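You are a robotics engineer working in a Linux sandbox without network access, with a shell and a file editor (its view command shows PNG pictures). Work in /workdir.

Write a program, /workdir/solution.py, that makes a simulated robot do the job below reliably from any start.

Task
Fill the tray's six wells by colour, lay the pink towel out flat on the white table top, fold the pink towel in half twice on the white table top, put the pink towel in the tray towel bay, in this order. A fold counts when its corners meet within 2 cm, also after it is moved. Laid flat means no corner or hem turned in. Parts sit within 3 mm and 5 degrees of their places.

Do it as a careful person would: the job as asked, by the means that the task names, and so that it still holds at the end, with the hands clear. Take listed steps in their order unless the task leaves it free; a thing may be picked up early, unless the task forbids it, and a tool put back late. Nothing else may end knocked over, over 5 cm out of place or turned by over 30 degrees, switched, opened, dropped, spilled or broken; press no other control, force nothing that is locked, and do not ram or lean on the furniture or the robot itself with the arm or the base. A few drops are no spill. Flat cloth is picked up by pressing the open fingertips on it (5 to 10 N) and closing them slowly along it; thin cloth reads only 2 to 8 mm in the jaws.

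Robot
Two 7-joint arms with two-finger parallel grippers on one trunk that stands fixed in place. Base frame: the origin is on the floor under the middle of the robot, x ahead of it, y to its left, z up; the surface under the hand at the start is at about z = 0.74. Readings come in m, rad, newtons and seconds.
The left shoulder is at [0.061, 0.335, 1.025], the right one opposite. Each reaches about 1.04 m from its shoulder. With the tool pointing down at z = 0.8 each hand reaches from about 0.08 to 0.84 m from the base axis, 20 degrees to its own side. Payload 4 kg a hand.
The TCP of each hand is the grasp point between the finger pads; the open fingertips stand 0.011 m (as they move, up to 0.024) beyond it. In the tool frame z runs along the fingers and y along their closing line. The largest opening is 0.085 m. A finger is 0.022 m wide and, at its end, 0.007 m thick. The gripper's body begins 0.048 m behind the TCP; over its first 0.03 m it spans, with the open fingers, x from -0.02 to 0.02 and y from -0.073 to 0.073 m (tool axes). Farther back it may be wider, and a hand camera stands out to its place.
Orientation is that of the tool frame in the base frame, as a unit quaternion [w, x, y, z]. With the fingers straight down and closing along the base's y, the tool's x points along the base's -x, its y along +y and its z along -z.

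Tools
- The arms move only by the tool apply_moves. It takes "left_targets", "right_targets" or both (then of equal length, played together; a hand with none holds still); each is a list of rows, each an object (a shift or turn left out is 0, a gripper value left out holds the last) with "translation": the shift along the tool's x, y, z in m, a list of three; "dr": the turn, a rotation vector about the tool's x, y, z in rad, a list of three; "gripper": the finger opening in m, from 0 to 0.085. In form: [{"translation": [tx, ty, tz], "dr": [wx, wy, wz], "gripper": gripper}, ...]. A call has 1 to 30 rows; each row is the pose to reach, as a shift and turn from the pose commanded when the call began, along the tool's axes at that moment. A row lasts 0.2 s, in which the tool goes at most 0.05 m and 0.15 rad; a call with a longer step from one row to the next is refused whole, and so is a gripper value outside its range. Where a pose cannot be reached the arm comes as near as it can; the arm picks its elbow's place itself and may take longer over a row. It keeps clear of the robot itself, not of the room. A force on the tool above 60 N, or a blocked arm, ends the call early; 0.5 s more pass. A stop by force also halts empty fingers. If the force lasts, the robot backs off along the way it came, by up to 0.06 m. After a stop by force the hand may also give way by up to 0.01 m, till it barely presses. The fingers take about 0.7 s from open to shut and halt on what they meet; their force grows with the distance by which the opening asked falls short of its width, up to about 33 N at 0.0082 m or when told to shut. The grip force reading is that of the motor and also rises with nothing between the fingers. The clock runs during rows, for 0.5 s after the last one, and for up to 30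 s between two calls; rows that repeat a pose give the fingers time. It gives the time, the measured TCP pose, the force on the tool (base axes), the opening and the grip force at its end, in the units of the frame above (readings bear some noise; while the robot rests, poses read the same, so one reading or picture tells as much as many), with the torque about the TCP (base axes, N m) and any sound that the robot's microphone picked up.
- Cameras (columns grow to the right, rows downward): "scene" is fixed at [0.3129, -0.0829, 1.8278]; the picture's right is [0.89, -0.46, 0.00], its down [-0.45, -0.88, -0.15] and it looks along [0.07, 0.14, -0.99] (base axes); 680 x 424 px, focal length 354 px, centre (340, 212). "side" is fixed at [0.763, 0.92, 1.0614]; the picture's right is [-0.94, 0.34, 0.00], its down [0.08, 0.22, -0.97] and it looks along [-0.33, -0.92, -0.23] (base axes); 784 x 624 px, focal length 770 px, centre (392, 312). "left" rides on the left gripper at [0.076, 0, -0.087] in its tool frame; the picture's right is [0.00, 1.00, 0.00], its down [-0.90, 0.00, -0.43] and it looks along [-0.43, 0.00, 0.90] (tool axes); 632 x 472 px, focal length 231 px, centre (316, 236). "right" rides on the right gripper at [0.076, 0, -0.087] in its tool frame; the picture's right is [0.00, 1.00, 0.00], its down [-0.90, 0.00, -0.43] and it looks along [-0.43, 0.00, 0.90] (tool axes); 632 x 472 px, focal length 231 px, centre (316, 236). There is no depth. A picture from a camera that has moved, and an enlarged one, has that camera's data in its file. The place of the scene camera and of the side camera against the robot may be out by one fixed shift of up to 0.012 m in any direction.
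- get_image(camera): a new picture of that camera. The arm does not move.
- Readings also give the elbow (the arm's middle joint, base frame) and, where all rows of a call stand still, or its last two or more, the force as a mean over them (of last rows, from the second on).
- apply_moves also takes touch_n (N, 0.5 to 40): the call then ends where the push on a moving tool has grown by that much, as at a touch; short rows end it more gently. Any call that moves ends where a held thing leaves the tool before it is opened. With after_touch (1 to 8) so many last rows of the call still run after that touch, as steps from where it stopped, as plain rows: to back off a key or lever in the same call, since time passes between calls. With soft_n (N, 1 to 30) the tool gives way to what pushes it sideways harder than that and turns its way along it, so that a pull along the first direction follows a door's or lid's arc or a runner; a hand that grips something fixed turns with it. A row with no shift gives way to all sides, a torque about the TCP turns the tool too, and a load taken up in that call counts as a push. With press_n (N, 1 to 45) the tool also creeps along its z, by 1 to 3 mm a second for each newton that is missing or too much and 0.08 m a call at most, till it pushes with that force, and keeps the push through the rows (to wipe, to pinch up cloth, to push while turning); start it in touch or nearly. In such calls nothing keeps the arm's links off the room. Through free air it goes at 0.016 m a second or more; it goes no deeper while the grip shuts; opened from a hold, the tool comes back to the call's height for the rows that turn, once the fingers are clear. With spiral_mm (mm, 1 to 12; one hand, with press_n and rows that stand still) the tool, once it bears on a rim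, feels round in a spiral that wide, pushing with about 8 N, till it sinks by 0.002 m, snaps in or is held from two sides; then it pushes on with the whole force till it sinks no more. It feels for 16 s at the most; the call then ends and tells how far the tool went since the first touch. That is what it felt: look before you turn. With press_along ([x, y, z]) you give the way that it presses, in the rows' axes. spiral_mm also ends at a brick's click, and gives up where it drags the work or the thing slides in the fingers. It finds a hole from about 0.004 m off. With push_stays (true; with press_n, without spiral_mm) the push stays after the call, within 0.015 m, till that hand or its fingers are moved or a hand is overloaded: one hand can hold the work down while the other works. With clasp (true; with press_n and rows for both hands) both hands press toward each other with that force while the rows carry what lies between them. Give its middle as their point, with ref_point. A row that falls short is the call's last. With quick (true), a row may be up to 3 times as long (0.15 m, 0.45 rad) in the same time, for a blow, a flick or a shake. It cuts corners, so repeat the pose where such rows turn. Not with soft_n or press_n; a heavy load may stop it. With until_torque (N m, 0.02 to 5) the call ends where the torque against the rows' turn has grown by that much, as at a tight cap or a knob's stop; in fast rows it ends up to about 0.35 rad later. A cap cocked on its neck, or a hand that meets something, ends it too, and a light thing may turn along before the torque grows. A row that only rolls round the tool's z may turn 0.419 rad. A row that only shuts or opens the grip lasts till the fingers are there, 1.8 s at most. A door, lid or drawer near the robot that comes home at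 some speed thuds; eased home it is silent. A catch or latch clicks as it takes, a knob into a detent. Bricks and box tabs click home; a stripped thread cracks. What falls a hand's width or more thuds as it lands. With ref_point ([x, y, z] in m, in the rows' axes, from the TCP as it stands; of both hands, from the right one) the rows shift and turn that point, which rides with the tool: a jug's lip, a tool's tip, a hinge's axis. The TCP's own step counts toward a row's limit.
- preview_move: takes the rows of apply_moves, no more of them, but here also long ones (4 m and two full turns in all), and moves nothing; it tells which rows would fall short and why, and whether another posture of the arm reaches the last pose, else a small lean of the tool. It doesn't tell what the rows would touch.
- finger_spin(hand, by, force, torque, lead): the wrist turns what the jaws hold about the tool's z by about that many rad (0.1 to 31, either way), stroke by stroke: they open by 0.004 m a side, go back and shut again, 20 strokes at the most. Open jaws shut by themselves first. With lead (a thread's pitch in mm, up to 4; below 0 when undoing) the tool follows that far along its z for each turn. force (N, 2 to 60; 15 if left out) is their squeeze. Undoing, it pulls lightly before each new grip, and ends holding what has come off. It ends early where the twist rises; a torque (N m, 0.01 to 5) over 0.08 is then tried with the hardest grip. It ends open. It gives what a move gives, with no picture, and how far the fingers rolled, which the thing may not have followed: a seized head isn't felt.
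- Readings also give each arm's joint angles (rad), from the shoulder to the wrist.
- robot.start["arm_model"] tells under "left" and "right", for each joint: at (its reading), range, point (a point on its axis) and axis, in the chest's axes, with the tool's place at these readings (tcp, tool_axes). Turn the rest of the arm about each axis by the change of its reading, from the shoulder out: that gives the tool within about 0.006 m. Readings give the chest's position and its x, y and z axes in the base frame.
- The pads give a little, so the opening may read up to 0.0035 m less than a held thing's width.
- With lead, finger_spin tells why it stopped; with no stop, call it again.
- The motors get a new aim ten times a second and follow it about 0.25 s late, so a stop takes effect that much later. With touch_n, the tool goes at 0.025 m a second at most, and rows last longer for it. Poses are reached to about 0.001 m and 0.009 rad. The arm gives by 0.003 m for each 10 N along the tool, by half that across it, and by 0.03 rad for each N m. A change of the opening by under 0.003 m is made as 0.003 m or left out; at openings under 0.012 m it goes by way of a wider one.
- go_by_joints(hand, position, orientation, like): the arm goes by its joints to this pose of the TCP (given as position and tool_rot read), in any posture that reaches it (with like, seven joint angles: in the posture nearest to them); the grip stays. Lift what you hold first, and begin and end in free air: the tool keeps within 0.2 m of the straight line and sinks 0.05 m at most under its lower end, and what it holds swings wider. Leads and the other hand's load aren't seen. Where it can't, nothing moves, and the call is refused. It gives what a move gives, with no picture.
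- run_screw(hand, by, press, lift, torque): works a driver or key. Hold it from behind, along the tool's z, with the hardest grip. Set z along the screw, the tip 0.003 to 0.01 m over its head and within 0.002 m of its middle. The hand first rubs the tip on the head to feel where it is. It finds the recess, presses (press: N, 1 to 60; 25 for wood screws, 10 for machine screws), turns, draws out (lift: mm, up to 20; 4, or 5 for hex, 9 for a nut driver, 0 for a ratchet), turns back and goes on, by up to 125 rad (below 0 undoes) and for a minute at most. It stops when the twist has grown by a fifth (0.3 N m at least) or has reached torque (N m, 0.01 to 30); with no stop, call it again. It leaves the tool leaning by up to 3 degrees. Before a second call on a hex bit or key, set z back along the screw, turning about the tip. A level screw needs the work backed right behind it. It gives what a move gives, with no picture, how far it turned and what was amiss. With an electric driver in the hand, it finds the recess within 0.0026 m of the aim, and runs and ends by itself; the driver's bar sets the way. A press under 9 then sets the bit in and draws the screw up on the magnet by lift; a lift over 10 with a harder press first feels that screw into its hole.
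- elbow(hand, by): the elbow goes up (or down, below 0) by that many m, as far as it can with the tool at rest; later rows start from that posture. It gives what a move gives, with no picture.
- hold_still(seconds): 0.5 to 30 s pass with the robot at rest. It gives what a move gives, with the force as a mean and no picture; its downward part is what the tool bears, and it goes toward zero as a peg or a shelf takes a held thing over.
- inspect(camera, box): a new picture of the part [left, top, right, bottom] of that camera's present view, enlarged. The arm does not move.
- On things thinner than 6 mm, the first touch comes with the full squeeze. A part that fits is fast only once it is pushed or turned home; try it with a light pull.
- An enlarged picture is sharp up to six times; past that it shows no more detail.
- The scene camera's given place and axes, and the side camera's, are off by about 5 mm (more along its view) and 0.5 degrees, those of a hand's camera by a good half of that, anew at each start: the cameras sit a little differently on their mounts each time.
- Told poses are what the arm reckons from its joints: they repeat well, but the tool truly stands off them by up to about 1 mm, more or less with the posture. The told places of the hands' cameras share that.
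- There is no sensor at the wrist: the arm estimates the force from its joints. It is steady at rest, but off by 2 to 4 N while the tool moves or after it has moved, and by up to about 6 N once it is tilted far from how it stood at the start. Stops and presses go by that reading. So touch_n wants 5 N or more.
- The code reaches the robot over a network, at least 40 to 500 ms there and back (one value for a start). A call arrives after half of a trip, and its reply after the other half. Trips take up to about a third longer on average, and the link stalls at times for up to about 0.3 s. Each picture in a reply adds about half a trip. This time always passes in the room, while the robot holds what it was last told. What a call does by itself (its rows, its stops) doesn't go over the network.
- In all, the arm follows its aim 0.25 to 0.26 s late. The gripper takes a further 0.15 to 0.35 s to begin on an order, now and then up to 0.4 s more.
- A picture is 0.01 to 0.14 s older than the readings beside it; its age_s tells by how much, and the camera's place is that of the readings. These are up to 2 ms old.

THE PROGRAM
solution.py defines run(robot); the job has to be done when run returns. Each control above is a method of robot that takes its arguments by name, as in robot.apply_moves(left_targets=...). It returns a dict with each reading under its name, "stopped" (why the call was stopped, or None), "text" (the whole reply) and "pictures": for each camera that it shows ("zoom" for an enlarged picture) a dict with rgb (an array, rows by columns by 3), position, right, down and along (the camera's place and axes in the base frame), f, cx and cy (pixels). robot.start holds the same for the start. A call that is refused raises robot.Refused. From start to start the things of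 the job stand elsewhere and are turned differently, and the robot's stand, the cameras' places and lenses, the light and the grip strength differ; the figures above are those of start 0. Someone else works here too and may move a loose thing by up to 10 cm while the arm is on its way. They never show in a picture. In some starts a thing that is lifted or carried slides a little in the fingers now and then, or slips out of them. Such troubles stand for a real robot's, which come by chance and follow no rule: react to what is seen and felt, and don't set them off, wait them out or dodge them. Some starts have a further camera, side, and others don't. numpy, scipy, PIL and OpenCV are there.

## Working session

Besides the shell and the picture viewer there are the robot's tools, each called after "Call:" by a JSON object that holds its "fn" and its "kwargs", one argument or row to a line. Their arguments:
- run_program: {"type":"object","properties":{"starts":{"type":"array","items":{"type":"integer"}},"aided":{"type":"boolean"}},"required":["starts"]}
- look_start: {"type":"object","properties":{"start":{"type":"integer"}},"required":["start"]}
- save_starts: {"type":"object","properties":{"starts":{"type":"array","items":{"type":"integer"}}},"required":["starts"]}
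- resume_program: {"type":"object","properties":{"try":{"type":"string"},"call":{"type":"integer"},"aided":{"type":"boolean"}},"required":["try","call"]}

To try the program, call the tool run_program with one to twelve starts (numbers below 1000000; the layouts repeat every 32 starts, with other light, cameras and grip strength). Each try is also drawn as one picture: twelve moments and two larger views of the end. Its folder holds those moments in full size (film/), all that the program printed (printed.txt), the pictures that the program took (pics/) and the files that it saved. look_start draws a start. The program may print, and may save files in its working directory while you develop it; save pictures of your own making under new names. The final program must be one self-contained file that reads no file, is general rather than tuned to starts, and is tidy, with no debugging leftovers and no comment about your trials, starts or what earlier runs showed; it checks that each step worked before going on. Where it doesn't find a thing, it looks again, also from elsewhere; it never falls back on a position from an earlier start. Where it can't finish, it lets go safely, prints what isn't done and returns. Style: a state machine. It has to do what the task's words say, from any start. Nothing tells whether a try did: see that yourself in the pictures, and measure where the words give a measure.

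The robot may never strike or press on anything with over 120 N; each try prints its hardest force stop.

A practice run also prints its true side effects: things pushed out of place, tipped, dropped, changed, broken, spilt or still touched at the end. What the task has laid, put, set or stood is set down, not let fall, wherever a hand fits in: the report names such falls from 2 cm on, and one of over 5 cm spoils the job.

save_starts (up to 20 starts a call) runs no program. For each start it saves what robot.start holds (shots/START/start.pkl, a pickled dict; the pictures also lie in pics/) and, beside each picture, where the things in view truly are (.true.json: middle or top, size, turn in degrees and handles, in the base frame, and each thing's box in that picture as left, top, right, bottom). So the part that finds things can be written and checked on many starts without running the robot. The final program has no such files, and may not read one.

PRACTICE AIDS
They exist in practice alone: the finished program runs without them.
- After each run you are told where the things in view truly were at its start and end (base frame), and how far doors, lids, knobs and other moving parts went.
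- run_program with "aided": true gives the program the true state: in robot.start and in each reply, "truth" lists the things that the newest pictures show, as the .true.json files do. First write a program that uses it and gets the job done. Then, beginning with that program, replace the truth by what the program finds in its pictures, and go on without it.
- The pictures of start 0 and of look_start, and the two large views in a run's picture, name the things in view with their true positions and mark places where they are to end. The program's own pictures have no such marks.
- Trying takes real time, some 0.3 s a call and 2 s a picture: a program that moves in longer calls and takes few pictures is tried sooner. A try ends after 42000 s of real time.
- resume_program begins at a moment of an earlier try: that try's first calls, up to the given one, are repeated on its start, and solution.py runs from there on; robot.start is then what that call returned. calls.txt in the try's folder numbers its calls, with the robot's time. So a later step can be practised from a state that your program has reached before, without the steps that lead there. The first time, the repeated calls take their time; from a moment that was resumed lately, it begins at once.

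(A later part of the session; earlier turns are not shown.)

```bash
cd /workdir/dev; wc -l src/* *.py | tail -60; cat src/00_head* src/10_motion*
```

```text
    60 src/00_head.py
   191 src/10_motion.py
   240 src/20_vision.py
   296 src/30_things.py
   357 src/40_wells.py
   201 src/50_relief.py
   321 src/60_spread.py
   141 src/70_fold.py
    64 src/90_job.py
     5 build.py
    10 cams.py
    45 col.py
    67 dbg.py
    25 e1.py
    25 e10.py
    27 e11.py
    25 e12.py
    26 e13.py
    23 e14.py
    22 e15.py
    20 e16.py
    22 e17.py
    20 e18.py
     4 e19.py
    40 e2.py
     4 e20.py
     7 e21.py
     5 e22.py
     5 e23.py
    17 e24.py
    19 e3.py
    14 e30.py
     7 e31.py
     5 ex.py
    97 lib0.py
    14 mont.py
    40 off.py
     6 r1.py
     8 r2.py
  1871 sol.py
     9 summ.py
     8 summ2.py
     9 t1.py
    14 t10.py
    28 t11.py
    12 t12.py
     7 t13.py
    14 t2.py
    53 t3.py
    11 t4.py
    13 t5.py
    27 t6.py
    21 t7.py
    20 t8.py
    30 t9.py
    17 util.py
    77 xf.py
   384 xg.py
   193 xl.py
  5343 total
"""Fill the tray's wells by colour, lay the towel flat, fold it twice and put it in the bay.

The job is a state machine (see Job.STATES). Every place that a hand goes to is
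measured in pictures of the present start; only the shapes and colours of the
things and the robot's own build are known beforehand. Units: m, rad, N, s.
"""
import functools
import itertools
import math
from dataclasses import dataclass

import cv2
import numpy as np
from scipy.optimize import least_squares
from scipy.spatial.transform import Rotation

HANDS = ("left", "right")
UP = np.array([0.0, 0.0, 1.0])
TABLE_Z = 0.74


class Setback(Exception):
    """A step did not work; the state machine decides how to go on."""


def unit(v):
    v = np.asarray(v, float)
    return v / np.maximum(np.linalg.norm(v, axis=-1, keepdims=True), 1e-12)


def norm(v):
    return np.linalg.norm(v, axis=-1)


def at_height(xy, z):
    xy = np.asarray(xy, float)[..., :2]
    return np.concatenate([xy, np.broadcast_to(z, xy.shape[:-1])[..., None]], -1)


def heading(angle):
    return np.stack([np.cos(angle), np.sin(angle)], -1)


def angle_of(v):
    return math.atan2(v[1], v[0])


def left_of(v):
    """The level vector a quarter turn anticlockwise from v."""
    return np.stack([-v[..., 1], v[..., 0]], -1)


def nearest_turn(angle, to, period=2 * math.pi):
    """The angle, changed by whole periods to lie nearest to another."""
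    return to + (angle - to + period / 2) % period - period / 2


def turn_about(rotvec):
    return Rotation.from_rotvec(rotvec).as_matrix()


# ------------------------------------------------------------------ the arms

TOOL_DOWN = np.diag([-1.0, 1.0, -1.0])
FULL_OPEN = 0.085
ROW_TIME = 0.2
MAX_ROWS = 30
WRIST_TO_TCP = 0.309
WRIST_RANGE = (0.262, 0.718)      # distance of the wrist from the shoulder
YAW_RANGE = math.radians(135)     # to either side of the last joint's middle


def tip_length(opening):
    """How far the fingertips stand beyond the TCP; they swing on links."""
    return math.sqrt(0.057 ** 2 - (opening / 2 - 0.006) ** 2) - 0.0327


def hand_boxes(opening):
    """The hand as boxes in the tool frame: an array of (low corner, high corner)."""
    gap, tip = opening / 2, tip_length(opening)
    finger = [((-0.011, gap, tip - 0.010), (0.011, gap + 0.008, tip)),
              ((-0.011, gap, tip - 0.036), (0.011, gap + 0.015, tip - 0.010)),
              ((-0.020, gap, -0.05), (0.020, min(gap + 0.042, 0.074), tip - 0.036))]
    mirrored = [((a[0], -b[1], a[2]), (b[0], -a[1], b[2])) for a, b in finger]
    rest = [((-0.022, -0.074, -0.085), (0.022, 0.074, -0.048)),
            ((-0.047, -0.047, -0.300), (0.047, 0.047, -0.075)),
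            ((-0.072, -0.018, -0.115), (-0.030, 0.018, -0.072)),
            ((0.040, -0.020, -0.125), (0.105, 0.020, -0.072))]
    return np.array(finger + mirrored + rest)


class Pose:
    """A place of the TCP. The tool points down, turned by yaw about the vertical
    (not wrapped), then leant so that the fingers point along the level vector lean."""

    def __init__(self, xyz, yaw, lean=(0.0, 0.0), grip=None):
        self.xyz = np.array(xyz, float)
        self.yaw = float(yaw)
        self.lean = np.array(lean, float)
        self.grip = grip

    @classmethod
    def of(cls, xyz, rot, near_yaw):
        z = rot[:, 2]
        lean = unit(z[:2]) * math.atan2(norm(z[:2]), -z[2])
        level = turn_about([lean[1], -lean[0], 0.0]).T @ rot @ TOOL_DOWN
        return cls(xyz, nearest_turn(angle_of(level[:, 0]), near_yaw), lean)

    def rot(self):
        return turn_about([self.lean[1], -self.lean[0], 0.0]) @ turn_about(UP * self.yaw) @ TOOL_DOWN

    def but(self, xyz=None, z=None, by=0.0, yaw=None, lean=None, grip=None):
        xyz = self.xyz if xyz is None else xyz
        return Pose((xyz if z is None else at_height(xyz, z)) + np.asarray(by),
                    self.yaw if yaw is None else yaw, self.lean if lean is None else lean, grip)

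    def towards(self, other, share):
        return Pose(self.xyz + share * (other.xyz - self.xyz), self.yaw + share * (other.yaw - self.yaw),
                    self.lean + share * (other.lean - self.lean), other.grip)

    def turn_to(self, other):
        return math.hypot(other.yaw - self.yaw, norm(other.lean - self.lean))

    def clearance(self, opening, points):
        """The distance of each point from the hand."""
        local = ((points - self.xyz) @ self.rot)[:, None]
        boxes = hand_boxes(opening)
        return norm(np.maximum(np.maximum(boxes[:, 0] - local, local - boxes[:, 1]), 0)).min(1)


class Arms:
    """Moves the hands along paths of poses and keeps their latest readings."""

    def __init__(self, robot):
        self.robot = robot
        self.reading = robot.start
        chest = np.array(robot.start["chest position"])
        self.shoulder = {h: chest + robot.start["arm_model"][h]["point"][1] for h in HANDS}
        self.opening = {h: FULL_OPEN for h in HANDS}
        self.aim = {}
        for h in HANDS:
            self.forget_aim(h)

    def pose(self, hand):
        """The measured pose."""
        w, x, y, z = self.reading[hand + "_tool_rot"]
        near = self.aim[hand].yaw if hand in self.aim else self.yaw_by_joints(hand)
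        return Pose.of(self.reading[hand + "_position"], Rotation.from_quat([x, y, z, w]).as_matrix(), near)

    def yaw_by_joints(self, hand):
        roll = self.reading[hand + "_joint angles"][6] * (-1 if hand == "left" else 1)
        return self.middle_yaw(hand, self.reading[hand + "_position"]) + roll

    def forget_aim(self, hand):
        self.aim.pop(hand, None)
        self.aim[hand] = self.pose(hand)

    def width(self, hand):
        return self.reading[hand + "_grip_width"]

    def middle_yaw(self, hand, xy):
        """The yaw at which the last joint is in the middle of its range."""
        return angle_of(np.asarray(xy)[:2] - self.shoulder[hand][:2]) - math.pi

    def reaches(self, hand, pose):
        wrist = pose.xyz - WRIST_TO_TCP * pose.rot[:, 2]
        return (WRIST_RANGE[0] <= norm(wrist - self.shoulder[hand]) <= WRIST_RANGE[1]
                and abs(pose.yaw - self.middle_yaw(hand, wrist)) <= YAW_RANGE)

    def leant_into_reach(self, hand, pose):
        """The pose, leant as little as it takes for the arm to get there."""
        outward = unit((pose.xyz - self.shoulder[hand])[:2])
        for lean in sorted(np.arange(-0.5, 1.1, 0.04), key=abs):
            leant = pose.but(lean=pose.lean + lean * outward, grip=pose.grip)
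            if self.reaches(hand, leant):
                return leant
        return pose

    def move(self, paths, speed=0.24, rest=0, **options):
        """Goes through the poses given for each hand, all hands in step. Returns why
        it was stopped, or None; a pose that is not reached counts as a stop."""
        tracks = self._tracks({h: p if isinstance(p, list) else [p] for h, p in paths.items()}, speed, rest)
        count = len(next(iter(tracks.values())))
        start = 0
        while start < count:
            end = start + 1
            while end < min(count, start + MAX_ROWS) and all(
                    self.aim[h].turn_to(t[end]) < 2.9 for h, t in tracks.items()):
                end += 1
            stopped = self._play({h: t[start:end] for h, t in tracks.items()}, options)
            if stopped:
                return stopped
            start = end
        return None

    def _tracks(self, paths, speed, rest):
        tracks = {h: [] for h in paths}
        last = {h: self.aim[h] for h in paths}
        for goals in zip(*paths.values()):
            goals = dict(zip(paths, goals))
            rows = max(max(norm(g.xyz - last[h].xyz) / (speed * ROW_TIME), last[h].turn_to(g) / 0.14)
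                       for h, g in goals.items())
            rows = max(1, math.ceil(rows))
            for h, goal in goals.items():
                tracks[h] += [last[h].towards(goal, (i + 1) / rows) for i in range(rows)]
            last = goals
        return {h: t + t[-1:] * rest for h, t in tracks.items()}

    def _play(self, tracks, options):
        targets = {}
        for h, track in tracks.items():
            aim = self.aim[h]
            rows = targets[h + "_targets"] = []
            for pose in track:
                rows.append({"translation": (aim.rot.T @ (pose.xyz - aim.xyz)).tolist(),
                             "dr": Rotation.from_matrix(aim.rot.T @ pose.rot).as_rotvec().tolist()})
                if pose.grip is not None:
                    rows[-1]["gripper"] = self.opening[h] = float(np.clip(pose.grip, 0, FULL_OPEN))
        self.reading = self.robot.apply_moves(**targets, **options)
        stopped = self.reading["stopped"]
        if not stopped and "out of reach" in self.reading["text"]:
            stopped = "out of reach"
        for h, track in tracks.items():
            measured = self.pose(h) if stopped else Pose.of(self.pose(h).xyz, self.pose(h).rot, track[-1].yaw)
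            settled = not stopped and not options and norm(measured.xyz - track[-1].xyz) < 0.002
            self.aim[h] = track[-1].towards(measured, 0.3 if settled else 1.0)
        return stopped

    def go(self, paths, **options):
        """A move that has to get to its end."""
        stopped = self.move(paths, **options)
        if stopped:
            raise Setback("a move was stopped: " + stopped)

    def grip(self, hand, opening):
        return self.move({hand: self.aim[hand].but(grip=opening)})

    def swing(self, hand, pose):
        """Goes through free air by the joints and ends with the elbow up."""
        side = -1 if hand == "left" else 1
        middle = self.middle_yaw(hand, pose.xyz)
        like = [side * (middle + math.pi), 0.5, 0.0, 1.5, 0.0, 1.1, side * (pose.yaw - middle)]
        x, y, z, w = Rotation.from_matrix(pose.rot).as_quat().tolist()
        try:
            self.reading = self.robot.go_by_joints(hand=hand, position=pose.xyz.tolist(),
                                                   orientation=[w, x, y, z], like=like)
        except self.robot.Refused as refusal:
            raise Setback(f"the {hand} arm finds no way: {refusal}") from None
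        self.forget_aim(hand)
```

```bash
cd /workdir/dev; cat src/20_vision* src/50_relief*
```

```text
# ------------------------------------------------------------------ the cameras

# Hue (degrees) and saturation of the log colour ratios, after white balance: the range
# of the hue, then the least saturation where a gloss pales it, the usual least and the most.
COLOURS = {"green": (135, 205, 0.12, 0.22, 9.0), "orange": (44, 68, 0.30, 0.74, 9.0),
           "red": (4, 42, 0.30, 0.66, 9.0), "blue": (215, 264, 0.12, 0.30, 9.0),
           "purple": (266, 325, 0.12, 0.21, 9.0), "wood": (60, 88, 0.30, 0.36, 0.88),
           "pink": (-14, 38, 0.14, 0.19, 0.72)}


def colour_terms(rgb, white):
    """Hue, saturation and log brightness of pixels, against the table's white."""
    r, g, b = np.moveaxis(np.log((rgb + 2.0) / (white + 2.0)), -1, 0)
    across, along = r - g, 1.155 * ((r + g) / 2 - b)
    return (np.degrees(np.arctan2(along, across)) + 30) % 360 - 30, np.hypot(across, along), (r + g + b) / 3


def has_colour(terms, colour, pale=False):
    hue, saturation, brightness = terms
    if colour == "black":
        return (brightness < (-0.7 if pale else -0.9)) & (saturation < (0.42 if pale else 0.36))
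    hue_from, hue_to, palest, least, most = COLOURS[colour]
    return (hue > hue_from) & (hue < hue_to) & (saturation > (palest if pale else least)) & (saturation < most)


class View:
    """One picture with its camera. mount is the camera's own small shift and turn."""

    def __init__(self, picture, white, mount=np.zeros(6)):
        self.rgb = cv2.GaussianBlur(picture["rgb"].astype(np.float32), (0, 0), 0.8)
        self.height, self.width = self.rgb.shape[:2]
        self.f = picture["f"]
        self.centre = np.array([picture["cx"], picture["cy"]], float)
        self.told_place = np.array(picture["position"], float)
        self.told_axes = np.array([picture["right"], picture["down"], picture["along"]], float).T
        self.white = white
        self.hidden = np.zeros((self.height, self.width), np.uint8)
        self.remount(mount)

    def remount(self, mount):
        self.place = self.told_place + self.told_axes @ mount[:3]
        self.axes = self.told_axes @ turn_about(mount[3:])

    def project(self, points):
        local = (points - self.place) @ self.axes
        return self.centre + self.f * local[..., :2] / np.maximum(local[..., 2:], 1e-3)

    def rays(self, pixels):
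        return at_height((pixels - self.centre) / self.f, 1.0) @ self.axes.T

    def on_level(self, pixels, z):
        rays = self.rays(pixels)
        return self.place + rays * (z - self.place[2]) / np.minimum(rays[..., 2:], -1e-3)

    def sample(self, image, pixels, outside=0.0):
        """Values of an image of this view at pixels (any shape that ends in 2)."""
        flat = np.clip(pixels.reshape(-1, 2) - 0.5, -9, 9999).astype(np.float32)
        flat = np.pad(flat, ((0, -len(flat) % 512), (0, 0))).reshape(-1, 512, 2)
        values = cv2.remap(image, flat, None, cv2.INTER_LINEAR, borderValue=(outside,) * 4)
        return values.reshape(-1, *image.shape[2:])[:pixels.size // 2].reshape(*pixels.shape[:-1], *image.shape[2:])

    def sees(self, pixels):
        return self.sample(self.hidden, pixels, outside=255) == 0

    def covered_by(self, pieces, margin=0):
        """The pixels that convex pieces in front of the camera take up."""
        covered = np.zeros((self.height, self.width), np.uint8)
        for piece in pieces:
            hull = cv2.convexHull(np.clip(self.project(piece), -2e4, 2e4).astype(np.int32))
            cv2.fillConvexPoly(covered, hull, 255)
            if margin:
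                cv2.polylines(covered, [hull], True, 255, 2 * margin)
        return covered

    def hide(self, pieces, margin=0):
        """Marks what convex pieces take up as not to be used."""
        self.hidden |= self.covered_by(pieces, margin)

    def hide_hand(self, pose, opening):
        for box in hand_boxes(opening)[:-1]:
            corners = np.array(list(itertools.product(*np.maximum(box, [-1, -1, -0.09]).T)))
            points = pose.xyz + corners @ pose.rot.T
            if ((points - self.place) @ self.axes[:, 2]).min() > 0.005:
                self.hide([points], margin=round(self.f * 0.015))

    def terms(self):
        return colour_terms(self.rgb, self.white)

    def mask(self, colour):
        return (has_colour(self.terms, colour) & (self.hidden == 0)).astype(np.float32)

    def balance(self, table_z):
        """Takes the white from the bare table, where enough of it is in view."""
        pixels = np.stack(np.meshgrid(np.arange(4, self.width, 8), np.arange(4, self.height, 8)), -1) + 0.5
        ground = self.on_level(pixels, table_z)
        rgb = self.sample(self.rgb, pixels)
        bare = self.sees(pixels) & (np.abs(ground[..., 0] - 0.58) < 0.3) & (np.abs(ground[..., 1]) < 0.45)
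        if self.white is None:
            pale = bare & (rgb.max(-1) < 1.45 * rgb.min(-1))
            pale = rgb[pale] if pale.sum() > 50 else rgb.reshape(-1, 3)
            redness = np.log((pale[:, 0] + 2) / (pale[:, 1] + 2))
            self.white = np.median(pale[redness < np.percentile(redness, 15) + 0.1], 0)
        _, saturation, brightness = colour_terms(rgb, self.white)
        bare &= (saturation < 0.15) & (brightness > -0.6)
        if bare.mean() > 0.12:
            self.white = np.median(rgb[bare], 0)

    def edges(self, colour, pixels, normals, reach):
        """Looks along the outward normals for the edge at which the colour ends. Returns how
        far from the pixels that is, whether an edge was found, and whether one could be."""
        half = max(2, round(self.f / 200))
        steps = np.arange(-reach - half - 1, reach + half + 2)
        line = pixels[:, None] + steps[:, None] * normals[:, None]
        aside = left_of(normals)[:, None] * half / 4
        rgb = sum(self.sample(self.rgb, line + k * aside) for k in range(-2, 3)) / 5
        seen = self.sees(line)
        coloured = np.cumsum(has_colour(colour_terms(rgb, self.white), colour, pale=True), 1)
        slope = norm(np.gradient(rgb, axis=1))
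        at = np.arange(half + 1, len(steps) - half - 1)
        inside = (coloured[:, at - 1] - coloured[:, at - half - 1]) / half
        outside = (coloured[:, at + half + 1] - coloured[:, at + 1]) / half
        peak = (slope[:, at] >= slope[:, at - 1]) & (slope[:, at] > slope[:, at + 1]) & seen[:, at]
        quality = peak * slope[:, at] / (slope[:, at] + 4) * inside * (1 - 0.6 * outside)
        best = (quality * np.exp(-(steps[at] / reach) ** 2)).argmax(1)
        rows = np.arange(len(pixels))
        before, top, after = (slope[rows, at[best] + k] for k in (-1, 0, 1))
        offset = steps[at[best]] + 0.5 * (after - before) / np.maximum(2 * top - before - after, 1e-6)
        return offset, quality[rows, best] > 0.17, seen[:, len(steps) // 2]


class Eyes:
    """Takes pictures with the hand cameras and the scene camera."""

    def __init__(self, robot, arms):
        self.robot, self.arms = robot, arms
        self.table_z = TABLE_Z
        self.mount = {h: np.zeros(6) for h in (*HANDS, "scene")}
        self.whole = {}

    def _view(self, camera, picture):
        view = View(picture, self.whole[camera].white if camera in self.whole else None, self.mount[camera])
        if camera in HANDS:
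            view.hide_hand(self.arms.pose(camera), self.arms.width(camera))
        return view

    def look(self, camera):
        view = self._view(camera, self.robot.get_image(camera=camera)["pictures"][camera])
        view.balance(self.table_z)
        self.whole[camera] = view
        return view

    def close_up(self, whole, camera, points, margin=12):
        """An enlarged picture of the points, from where the whole view was taken."""
        pixels = whole.project(np.asarray(points).reshape(-1, 3))
        size = np.array([whole.width, whole.height])
        span = size * np.clip(((np.ptp(pixels, axis=0) + 2 * margin) / size).max(), 1 / 5, 1)
        corner = np.clip((pixels.min(0) + pixels.max(0) - span) / 2, 0, size - span)
        box = [int(v) for v in (*corner, *(corner + span))]
        return self._view(camera, self.robot.inspect(camera=camera, box=box)["pictures"]["zoom"])


def resample(outline, count):
    """Evenly spaced places on a closed polygon: the edge each lies on and how far along it."""
    lengths = norm(np.roll(outline, -1, 0) - outline)
    ends = np.cumsum(lengths)
    at = (np.arange(count) + 0.5) / count * ends[-1]
    edge = np.searchsorted(ends, at)
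    return edge, 1 - (ends[edge] - at) / lengths[edge]


def silhouette(view, pieces, covers=(), count=110):
    """Points on the outline of convex pieces, clear of those that only cover them, and the
    outline's normals in the picture."""
    pixels = [view.project(p).astype(np.float32) for p in (*pieces, *covers)]
    hulls = [cv2.convexHull(p, returnPoints=False)[:, 0] for p in pixels]
    points, normals = [], []
    for k, (piece, flat, hull) in enumerate(zip(pieces, pixels, hulls)):
        edge, share = resample(flat[hull], count // len(pieces))
        a, b = hull[edge], np.roll(hull, -1)[edge]
        point = piece[a] + share[:, None] * (piece[b] - piece[a])
        normal = left_of(unit(flat[b] - flat[a]))
        normal *= np.sign(((flat[a] - flat[hull].mean(0)) * normal).sum(1, keepdims=True))
        free = [all(cv2.pointPolygonTest(pixels[j][hulls[j]], tuple(p), True) < -2
                    for j in range(len(pixels)) if j != k) for p in view.project(point).tolist()]
        points.append(point[free])
        normals.append(normal[free])
    return np.vstack(points), np.vstack(normals)


def fit_outline(view, outline, foot, rot, freedoms, reach):
    """Shifts and turns a rigid thing till its outline lies on the edges of its colours.

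    outline(foot, rot) lists (colour, points, normals); each of the freedoms is a shift
    and a turn about the foot, as large as the doubt in it; reach is how far off the
    outline may be at first. Returns the new foot and rot and the share that fits."""
    freedoms = np.asarray(freedoms, float)
    per_metre = view.f / norm(foot - view.place)
    fine = max(0.6, 0.00025 * per_metre)
    amounts = np.zeros(len(freedoms))
    fitting = 0.0
    for scale in (1.0, 1.0, 0.6, 0.35, 0.2, 0.1, 0.0):
        search = max(3, round(scale * reach * per_metre), round(4 * fine))
        twist = amounts @ freedoms
        origin = foot + twist[:3]
        slopes, offsets, visible = [], [], 0
        for colour, points, normals in outline(origin, turn_about(twist[3:]) @ rot):
            if len(points):
                pixels = view.project(points)
                offset, found, seen = view.edges(colour, pixels, normals, search)
                moved = points + 0.01 * (freedoms[:, None, :3] + np.cross(freedoms[:, None, 3:], points - origin))
                slopes.append((100 * (view.project(moved) - pixels) * normals).sum(-1).T[found])
                offsets.append(offset[found])
                visible += seen.sum()
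        if sum(map(len, offsets)) < 8:
            return foot, rot, 0.0
        slopes, offsets = np.vstack(slopes), np.concatenate(offsets)
        step = np.zeros(len(freedoms))
        for width in np.geomspace(max(fine, search / 2), max(fine, search / 6), 4):
            weights = 0.25 / width ** 2 / (1 + ((offsets - slopes @ step) / width) ** 2) ** 2
            step = np.linalg.solve((slopes.T * weights) @ slopes + np.eye(len(step)),
                                   (slopes.T * weights) @ offsets - amounts)
        amounts = amounts + step
        fitting = (np.abs(offsets - slopes @ step) < 2.5 * fine).sum() / max(visible, 20)
    twist = amounts @ freedoms
    return foot + twist[:3], turn_about(twist[3:]) @ rot, fitting


def shifts(directions, doubt):
    return [np.r_[np.asarray(d) * doubt, 0, 0, 0] for d in directions]


def turns(axes, doubt, pivot=np.zeros(3)):
    """Freedoms to turn about a pivot, which is given from the foot."""
    return [np.r_[np.cross(pivot, a), a] * doubt for a in axes]


LEVEL = np.eye(3)[:2]



# ------------------------------------------------------------------ seeing the towel

TOWEL_SIDE = 0.31
LAYER = 0.006           # the towel's thickness
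CELL = 0.001
LEVELS = np.arange(0.0, 0.052, 0.002)
HEM_INSET = 0.008       # from a hem to the middle of the jaws
CORNER_INSET = 0.014    # from the other hem of a corner to the middle of the fingers


@dataclass(frozen=True)
class Spot:
    """A place to pinch; the jaws close along inward, which points into the cloth."""
    xy: np.ndarray
    inward: np.ndarray
    at_corner: bool = False


@dataclass(frozen=True)
class Corner:
    """A corner and its two hems; the second is a quarter turn anticlockwise from the first."""
    xy: np.ndarray
    hems: np.ndarray

    def spot(self, hem):
        along, inward = self.hems[hem], self.hems[1 - hem]
        return Spot(self.xy + CORNER_INSET * along + HEM_INSET * inward, inward, True)


def blurred(image, sigma):
    return cv2.GaussianBlur(np.asarray(image, np.float32), (0, 0), sigma)


def weave(view):
    """The fine pattern of the cloth in a view, with shading taken out and edges toned down."""
    cloth = cv2.erode(view.mask("pink"), np.ones((3, 3)))
    grey = np.log(view.rgb.sum(-1) + 6)
    detail = (grey - blurred(grey * cloth, 2.5) / (blurred(cloth, 2.5) + 1e-6)) * cloth
    usual = np.median(np.abs(detail[cloth > 0])) if cloth.any() else 1.0
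    return np.tanh(detail / (3 * usual + 1e-6)).astype(np.float32)


def fit_line(points):
    """A point on the line through the points, its direction from first to last, and their distances from it."""
    middle = points.mean(0)
    direction = np.linalg.svd(points - middle, full_matrices=False)[2][0]
    direction = direction * np.sign(direction @ (points[-1] - points[0]))
    return middle, direction, np.abs((points - middle) @ left_of(direction))


def crossing(a, along_a, b, along_b):
    return a + along_a * ((b - a) @ left_of(along_b)) / (along_a @ left_of(along_b))


class Relief:
    """The towel from above: the table that it covers and the height of its upper face. The
    height is the one at which the weave looks the same in views from different places."""

    def __init__(self, views, low, high, table_z):
        self.low, self.views, self.table_z = np.asarray(low), views, table_z
        places = grid(low, high, CELL)
        covered = (plan_map(views, "pink", places, table_z + LAYER / 2) > 0.8).astype(np.uint8)
        covered = largest_patch(cv2.morphologyEx(covered, cv2.MORPH_CLOSE, np.ones((3, 3))))
        if covered.sum() * CELL ** 2 < 0.005:
            raise Setback("the towel is not in sight")
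        border = max(cv2.findContours(covered.astype(np.uint8), cv2.RETR_EXTERNAL, cv2.CHAIN_APPROX_NONE)[0], key=len)
        self.covered = cv2.drawContours(np.zeros(covered.shape, np.uint8), [border], 0, 1, -1) > 0
        self.middle = places[self.covered].mean(0)
        self.area = self.covered.sum() * CELL ** 2
        self.height, self.likeness = self._heights(places)
        self.outline = self._smoothed(self.low + CELL * border[:, 0, ::-1])
        self.inward = left_of(unit(np.roll(self.outline, -4, 0) - np.roll(self.outline, 4, 0)))
        self.is_hem = np.all([self.is_single(self.outline + d * self.inward) for d in (0.006, 0.012, 0.018)], 0)
        self.corners = self._corners()

    def _heights(self, places):
        weaves = [weave(view) for view in self.views]
        likeness = []
        for level in LEVELS:
            points = at_height(places, self.table_z + level)
            seen = [view.sample(pattern, view.project(points)) for view, pattern in zip(self.views, weaves)]
            power = sum(s * s for s in seen)
            agreed = (sum(seen) ** 2 - power) / (len(seen) - 1)
            likeness.append(blurred(agreed, 4) / (blurred(power, 4) + 0.03))
        likeness = np.array(likeness)
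        best = np.clip(likeness.argmax(0), 1, len(LEVELS) - 2)
        under, top, over = (np.take_along_axis(likeness, best[None] + k, 0)[0] for k in (-1, 0, 1))
        between = np.clip(0.5 * (over - under) / np.maximum(2 * top - over - under, 1e-6), -1, 1)
        height = LEVELS[best] + between * (LEVELS[1] - LEVELS[0])
        return cv2.medianBlur(height.astype(np.float32), 5), top

    @staticmethod
    def _smoothed(border):
        """The border anticlockwise, with a point every 2 mm."""
        border = sum(np.roll(border, k, 0) for k in range(-2, 3)) / 5
        if (left_of(border) * np.roll(border, -1, 0)).sum() < 0:
            border = border[::-1]
        following = np.roll(border, -1, 0)
        edge, share = resample(border, round(norm(following - border).sum() / 0.002))
        return border[edge] + share[:, None] * (following - border)[edge]

    def value(self, image, xy):
        cells = np.clip(np.round((np.asarray(xy) - self.low) / CELL).astype(int), 0, np.array(image.shape) - 1)
        return image[cells[..., 0], cells[..., 1]]

    def is_single(self, xy):
        """Whether one layer lies flat on the table there."""
        return self.value(self.covered, xy) & (self.value(self.height, xy) < 1.7 * LAYER)

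    def _corners(self):
        """The right angles of the outline that are one layer thick."""
        outline, corners = self.outline, []
        before, after = unit(outline - np.roll(outline, 10, 0)), unit(np.roll(outline, -10, 0) - outline)
        bend = np.arctan2((left_of(before) * after).sum(1), (before * after).sum(1))
        sharpest = np.all([bend >= np.roll(bend, k) for k in range(-8, 9)], 0)
        for i in np.flatnonzero(sharpest & (bend > 1.0)):
            (a, along_a, off_a), (b, along_b, off_b) = (
                fit_line(outline[(i + way * np.arange(2, 15)) % len(outline)]) for way in (1, -1))
            if abs(along_a @ along_b) < 0.25 and max(off_a.max(), off_b.max()) < 0.002:
                first = unit(along_a - left_of(along_b))
                corner = Corner(crossing(a, along_a, b, along_b), np.array([first, left_of(first)]))
                if self.is_single(corner.xy + grid((0.005, 0.005), (0.026, 0.026), 0.004) @ corner.hems).mean() > 0.75:
                    corners.append(corner)
        return corners

    def hem_spots(self):
        """Places on hems that lie flat, each with the way along the hem that it can be paired:
        1 anticlockwise, -1 clockwise, 0 either."""
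        spots = [(corner.spot(hem), 1 - 2 * hem) for corner in self.corners for hem in (0, 1)]
        flat = np.all([np.roll(self.is_hem, k) for k in range(-6, 7)], 0)
        straight = (np.roll(self.inward, 5, 0) * np.roll(self.inward, -5, 0)).sum(1) > 0.97
        return spots + [(Spot(self.outline[i] + HEM_INSET * self.inward[i], self.inward[i]), 0)
                        for i in np.flatnonzero(flat & straight)[::4]]

    def hem_pairs(self):
        """Pairs of places that seem to be on one hem, the most promising first."""
        pairs = []
        for (a, way_a), (b, way_b) in itertools.permutations(self.hem_spots(), 2):
            span = norm(b.xy - a.xy)
            if way_a >= 0 >= way_b and 0.10 < span < 0.33:
                inward = left_of(b.xy - a.xy) / span
                skew = math.acos(np.clip(min(a.inward @ inward, b.inward @ inward), -1, 1))
                if skew < 0.35 + 0.2 * (a.at_corner + b.at_corner):
                    pairs.append((span + 0.09 * (a.at_corner + b.at_corner) - 0.15 * skew, a, b))
        return [(a, b) for _, a, b in sorted(pairs, key=lambda pair: -pair[0])]

    def oblong(self):
        """The outline's four corners, anticlockwise from the far right one, and how far the
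        outline bulges out of them and sinks in between them."""
        degrees = cv2.minAreaRect((self.outline * 1000).astype(np.float32))[2]
        turn = nearest_turn(math.radians(degrees), 0.0, math.pi / 2)
        corners = self.outline[(self.outline @ heading(turn + np.radians([-45, 45, 135, 225])).T).argmax(0)]
        inside = ((self.outline[:, None] - corners) * left_of(unit(np.roll(corners, -1, 0) - corners))).sum(-1).min(1)
        return corners, -inside.min(), inside.max()

    def share_above(self, height):
        inner = cv2.erode(self.covered.astype(np.uint8), np.ones((9, 9))) > 0
        return (self.height[inner] > height).mean()

    def lies_flat(self):
        """Whether the towel is one square layer with no corner or hem turned in."""
        corners, bulge, dent = self.oblong()
        sides = norm(np.roll(corners, -1, 0) - corners)
        at = norm(self.outline - corners[:, None]).argmin(1)
        before, after = (unit(self.outline[(at + k) % len(self.outline)] - corners) for k in (-10, 10))
        note('flat?', sides * 1000, bulge * 1000, dent * 1000, (before * after).sum(1), self.share_above(2 * LAYER), self.is_hem.mean())
        return (np.abs(sides - TOWEL_SIDE).max() < 0.02 and bulge < 0.008 and dent < 0.012
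                and (before * after).sum(1).min() > -0.42 and self.share_above(2 * LAYER) < 0.03)


def layer_corners(view, guess, outward, z, reach):
    """The corners of the cloth's layers near a place, the innermost first, each with the share of its
    hems that shows. The hems face the two ways in outward. Seen from above, a hem ends in the
    shadow that it casts on what lies under it."""
    cell, length = 0.0004, 32
    offsets = grid((-reach - length * cell,) * 2, (reach,) * 2, cell)
    pixels = view.project(at_height(guess + offsets @ outward, z))
    cloth = blurred(view.sample(view.mask("pink"), pixels), 1)
    light = blurred(view.sample(np.log(view.rgb.sum(-1) + 6), pixels), 1) + cloth
    seen = cv2.erode(view.sees(pixels).astype(np.uint8), np.ones((9, 9)))
    hems = []
    for axis in (0, 1):
        drop = np.maximum(-np.gradient(light, axis=axis), 0) * (np.roll(cloth, 2, axis) > 0.5) * seen
        crest = drop >= np.maximum(np.roll(drop, 1, axis), np.roll(drop, -1, axis))
        edge = cv2.dilate((np.clip(drop / 0.02 - 0.6, 0, 1) * crest).astype(np.float32), np.ones((3, 3)))
        shares = []
        for end in range(-12, 13, 2):
            line = cv2.line(np.zeros((25, length + 1), np.float32), (length - 1, 12), (0, 12 + end), 1.0)
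            line, anchor = (line, (length, 12)) if axis == 0 else (line.T, (12, length))
            shares.append(cv2.filter2D(edge, -1, line / line.sum(), anchor=anchor, borderType=cv2.BORDER_CONSTANT))
        hems.append(np.max(shares, 0))
    score, corners = np.minimum(*hems), []
    ranking = blurred(score, 1.2)
    while score.max() > 0.4 and len(corners) < 6:
        best = np.unravel_index((ranking * (score > 0.4)).argmax(), score.shape)
        near = norm(offsets - offsets[best]) < 0.004
        corners.append((offsets[best], float(score[near].max())))
        score = np.where(near, 0, score)
    return [(guess + offset @ outward, share) for offset, share in sorted(corners, key=lambda c: c[0].sum())]
```

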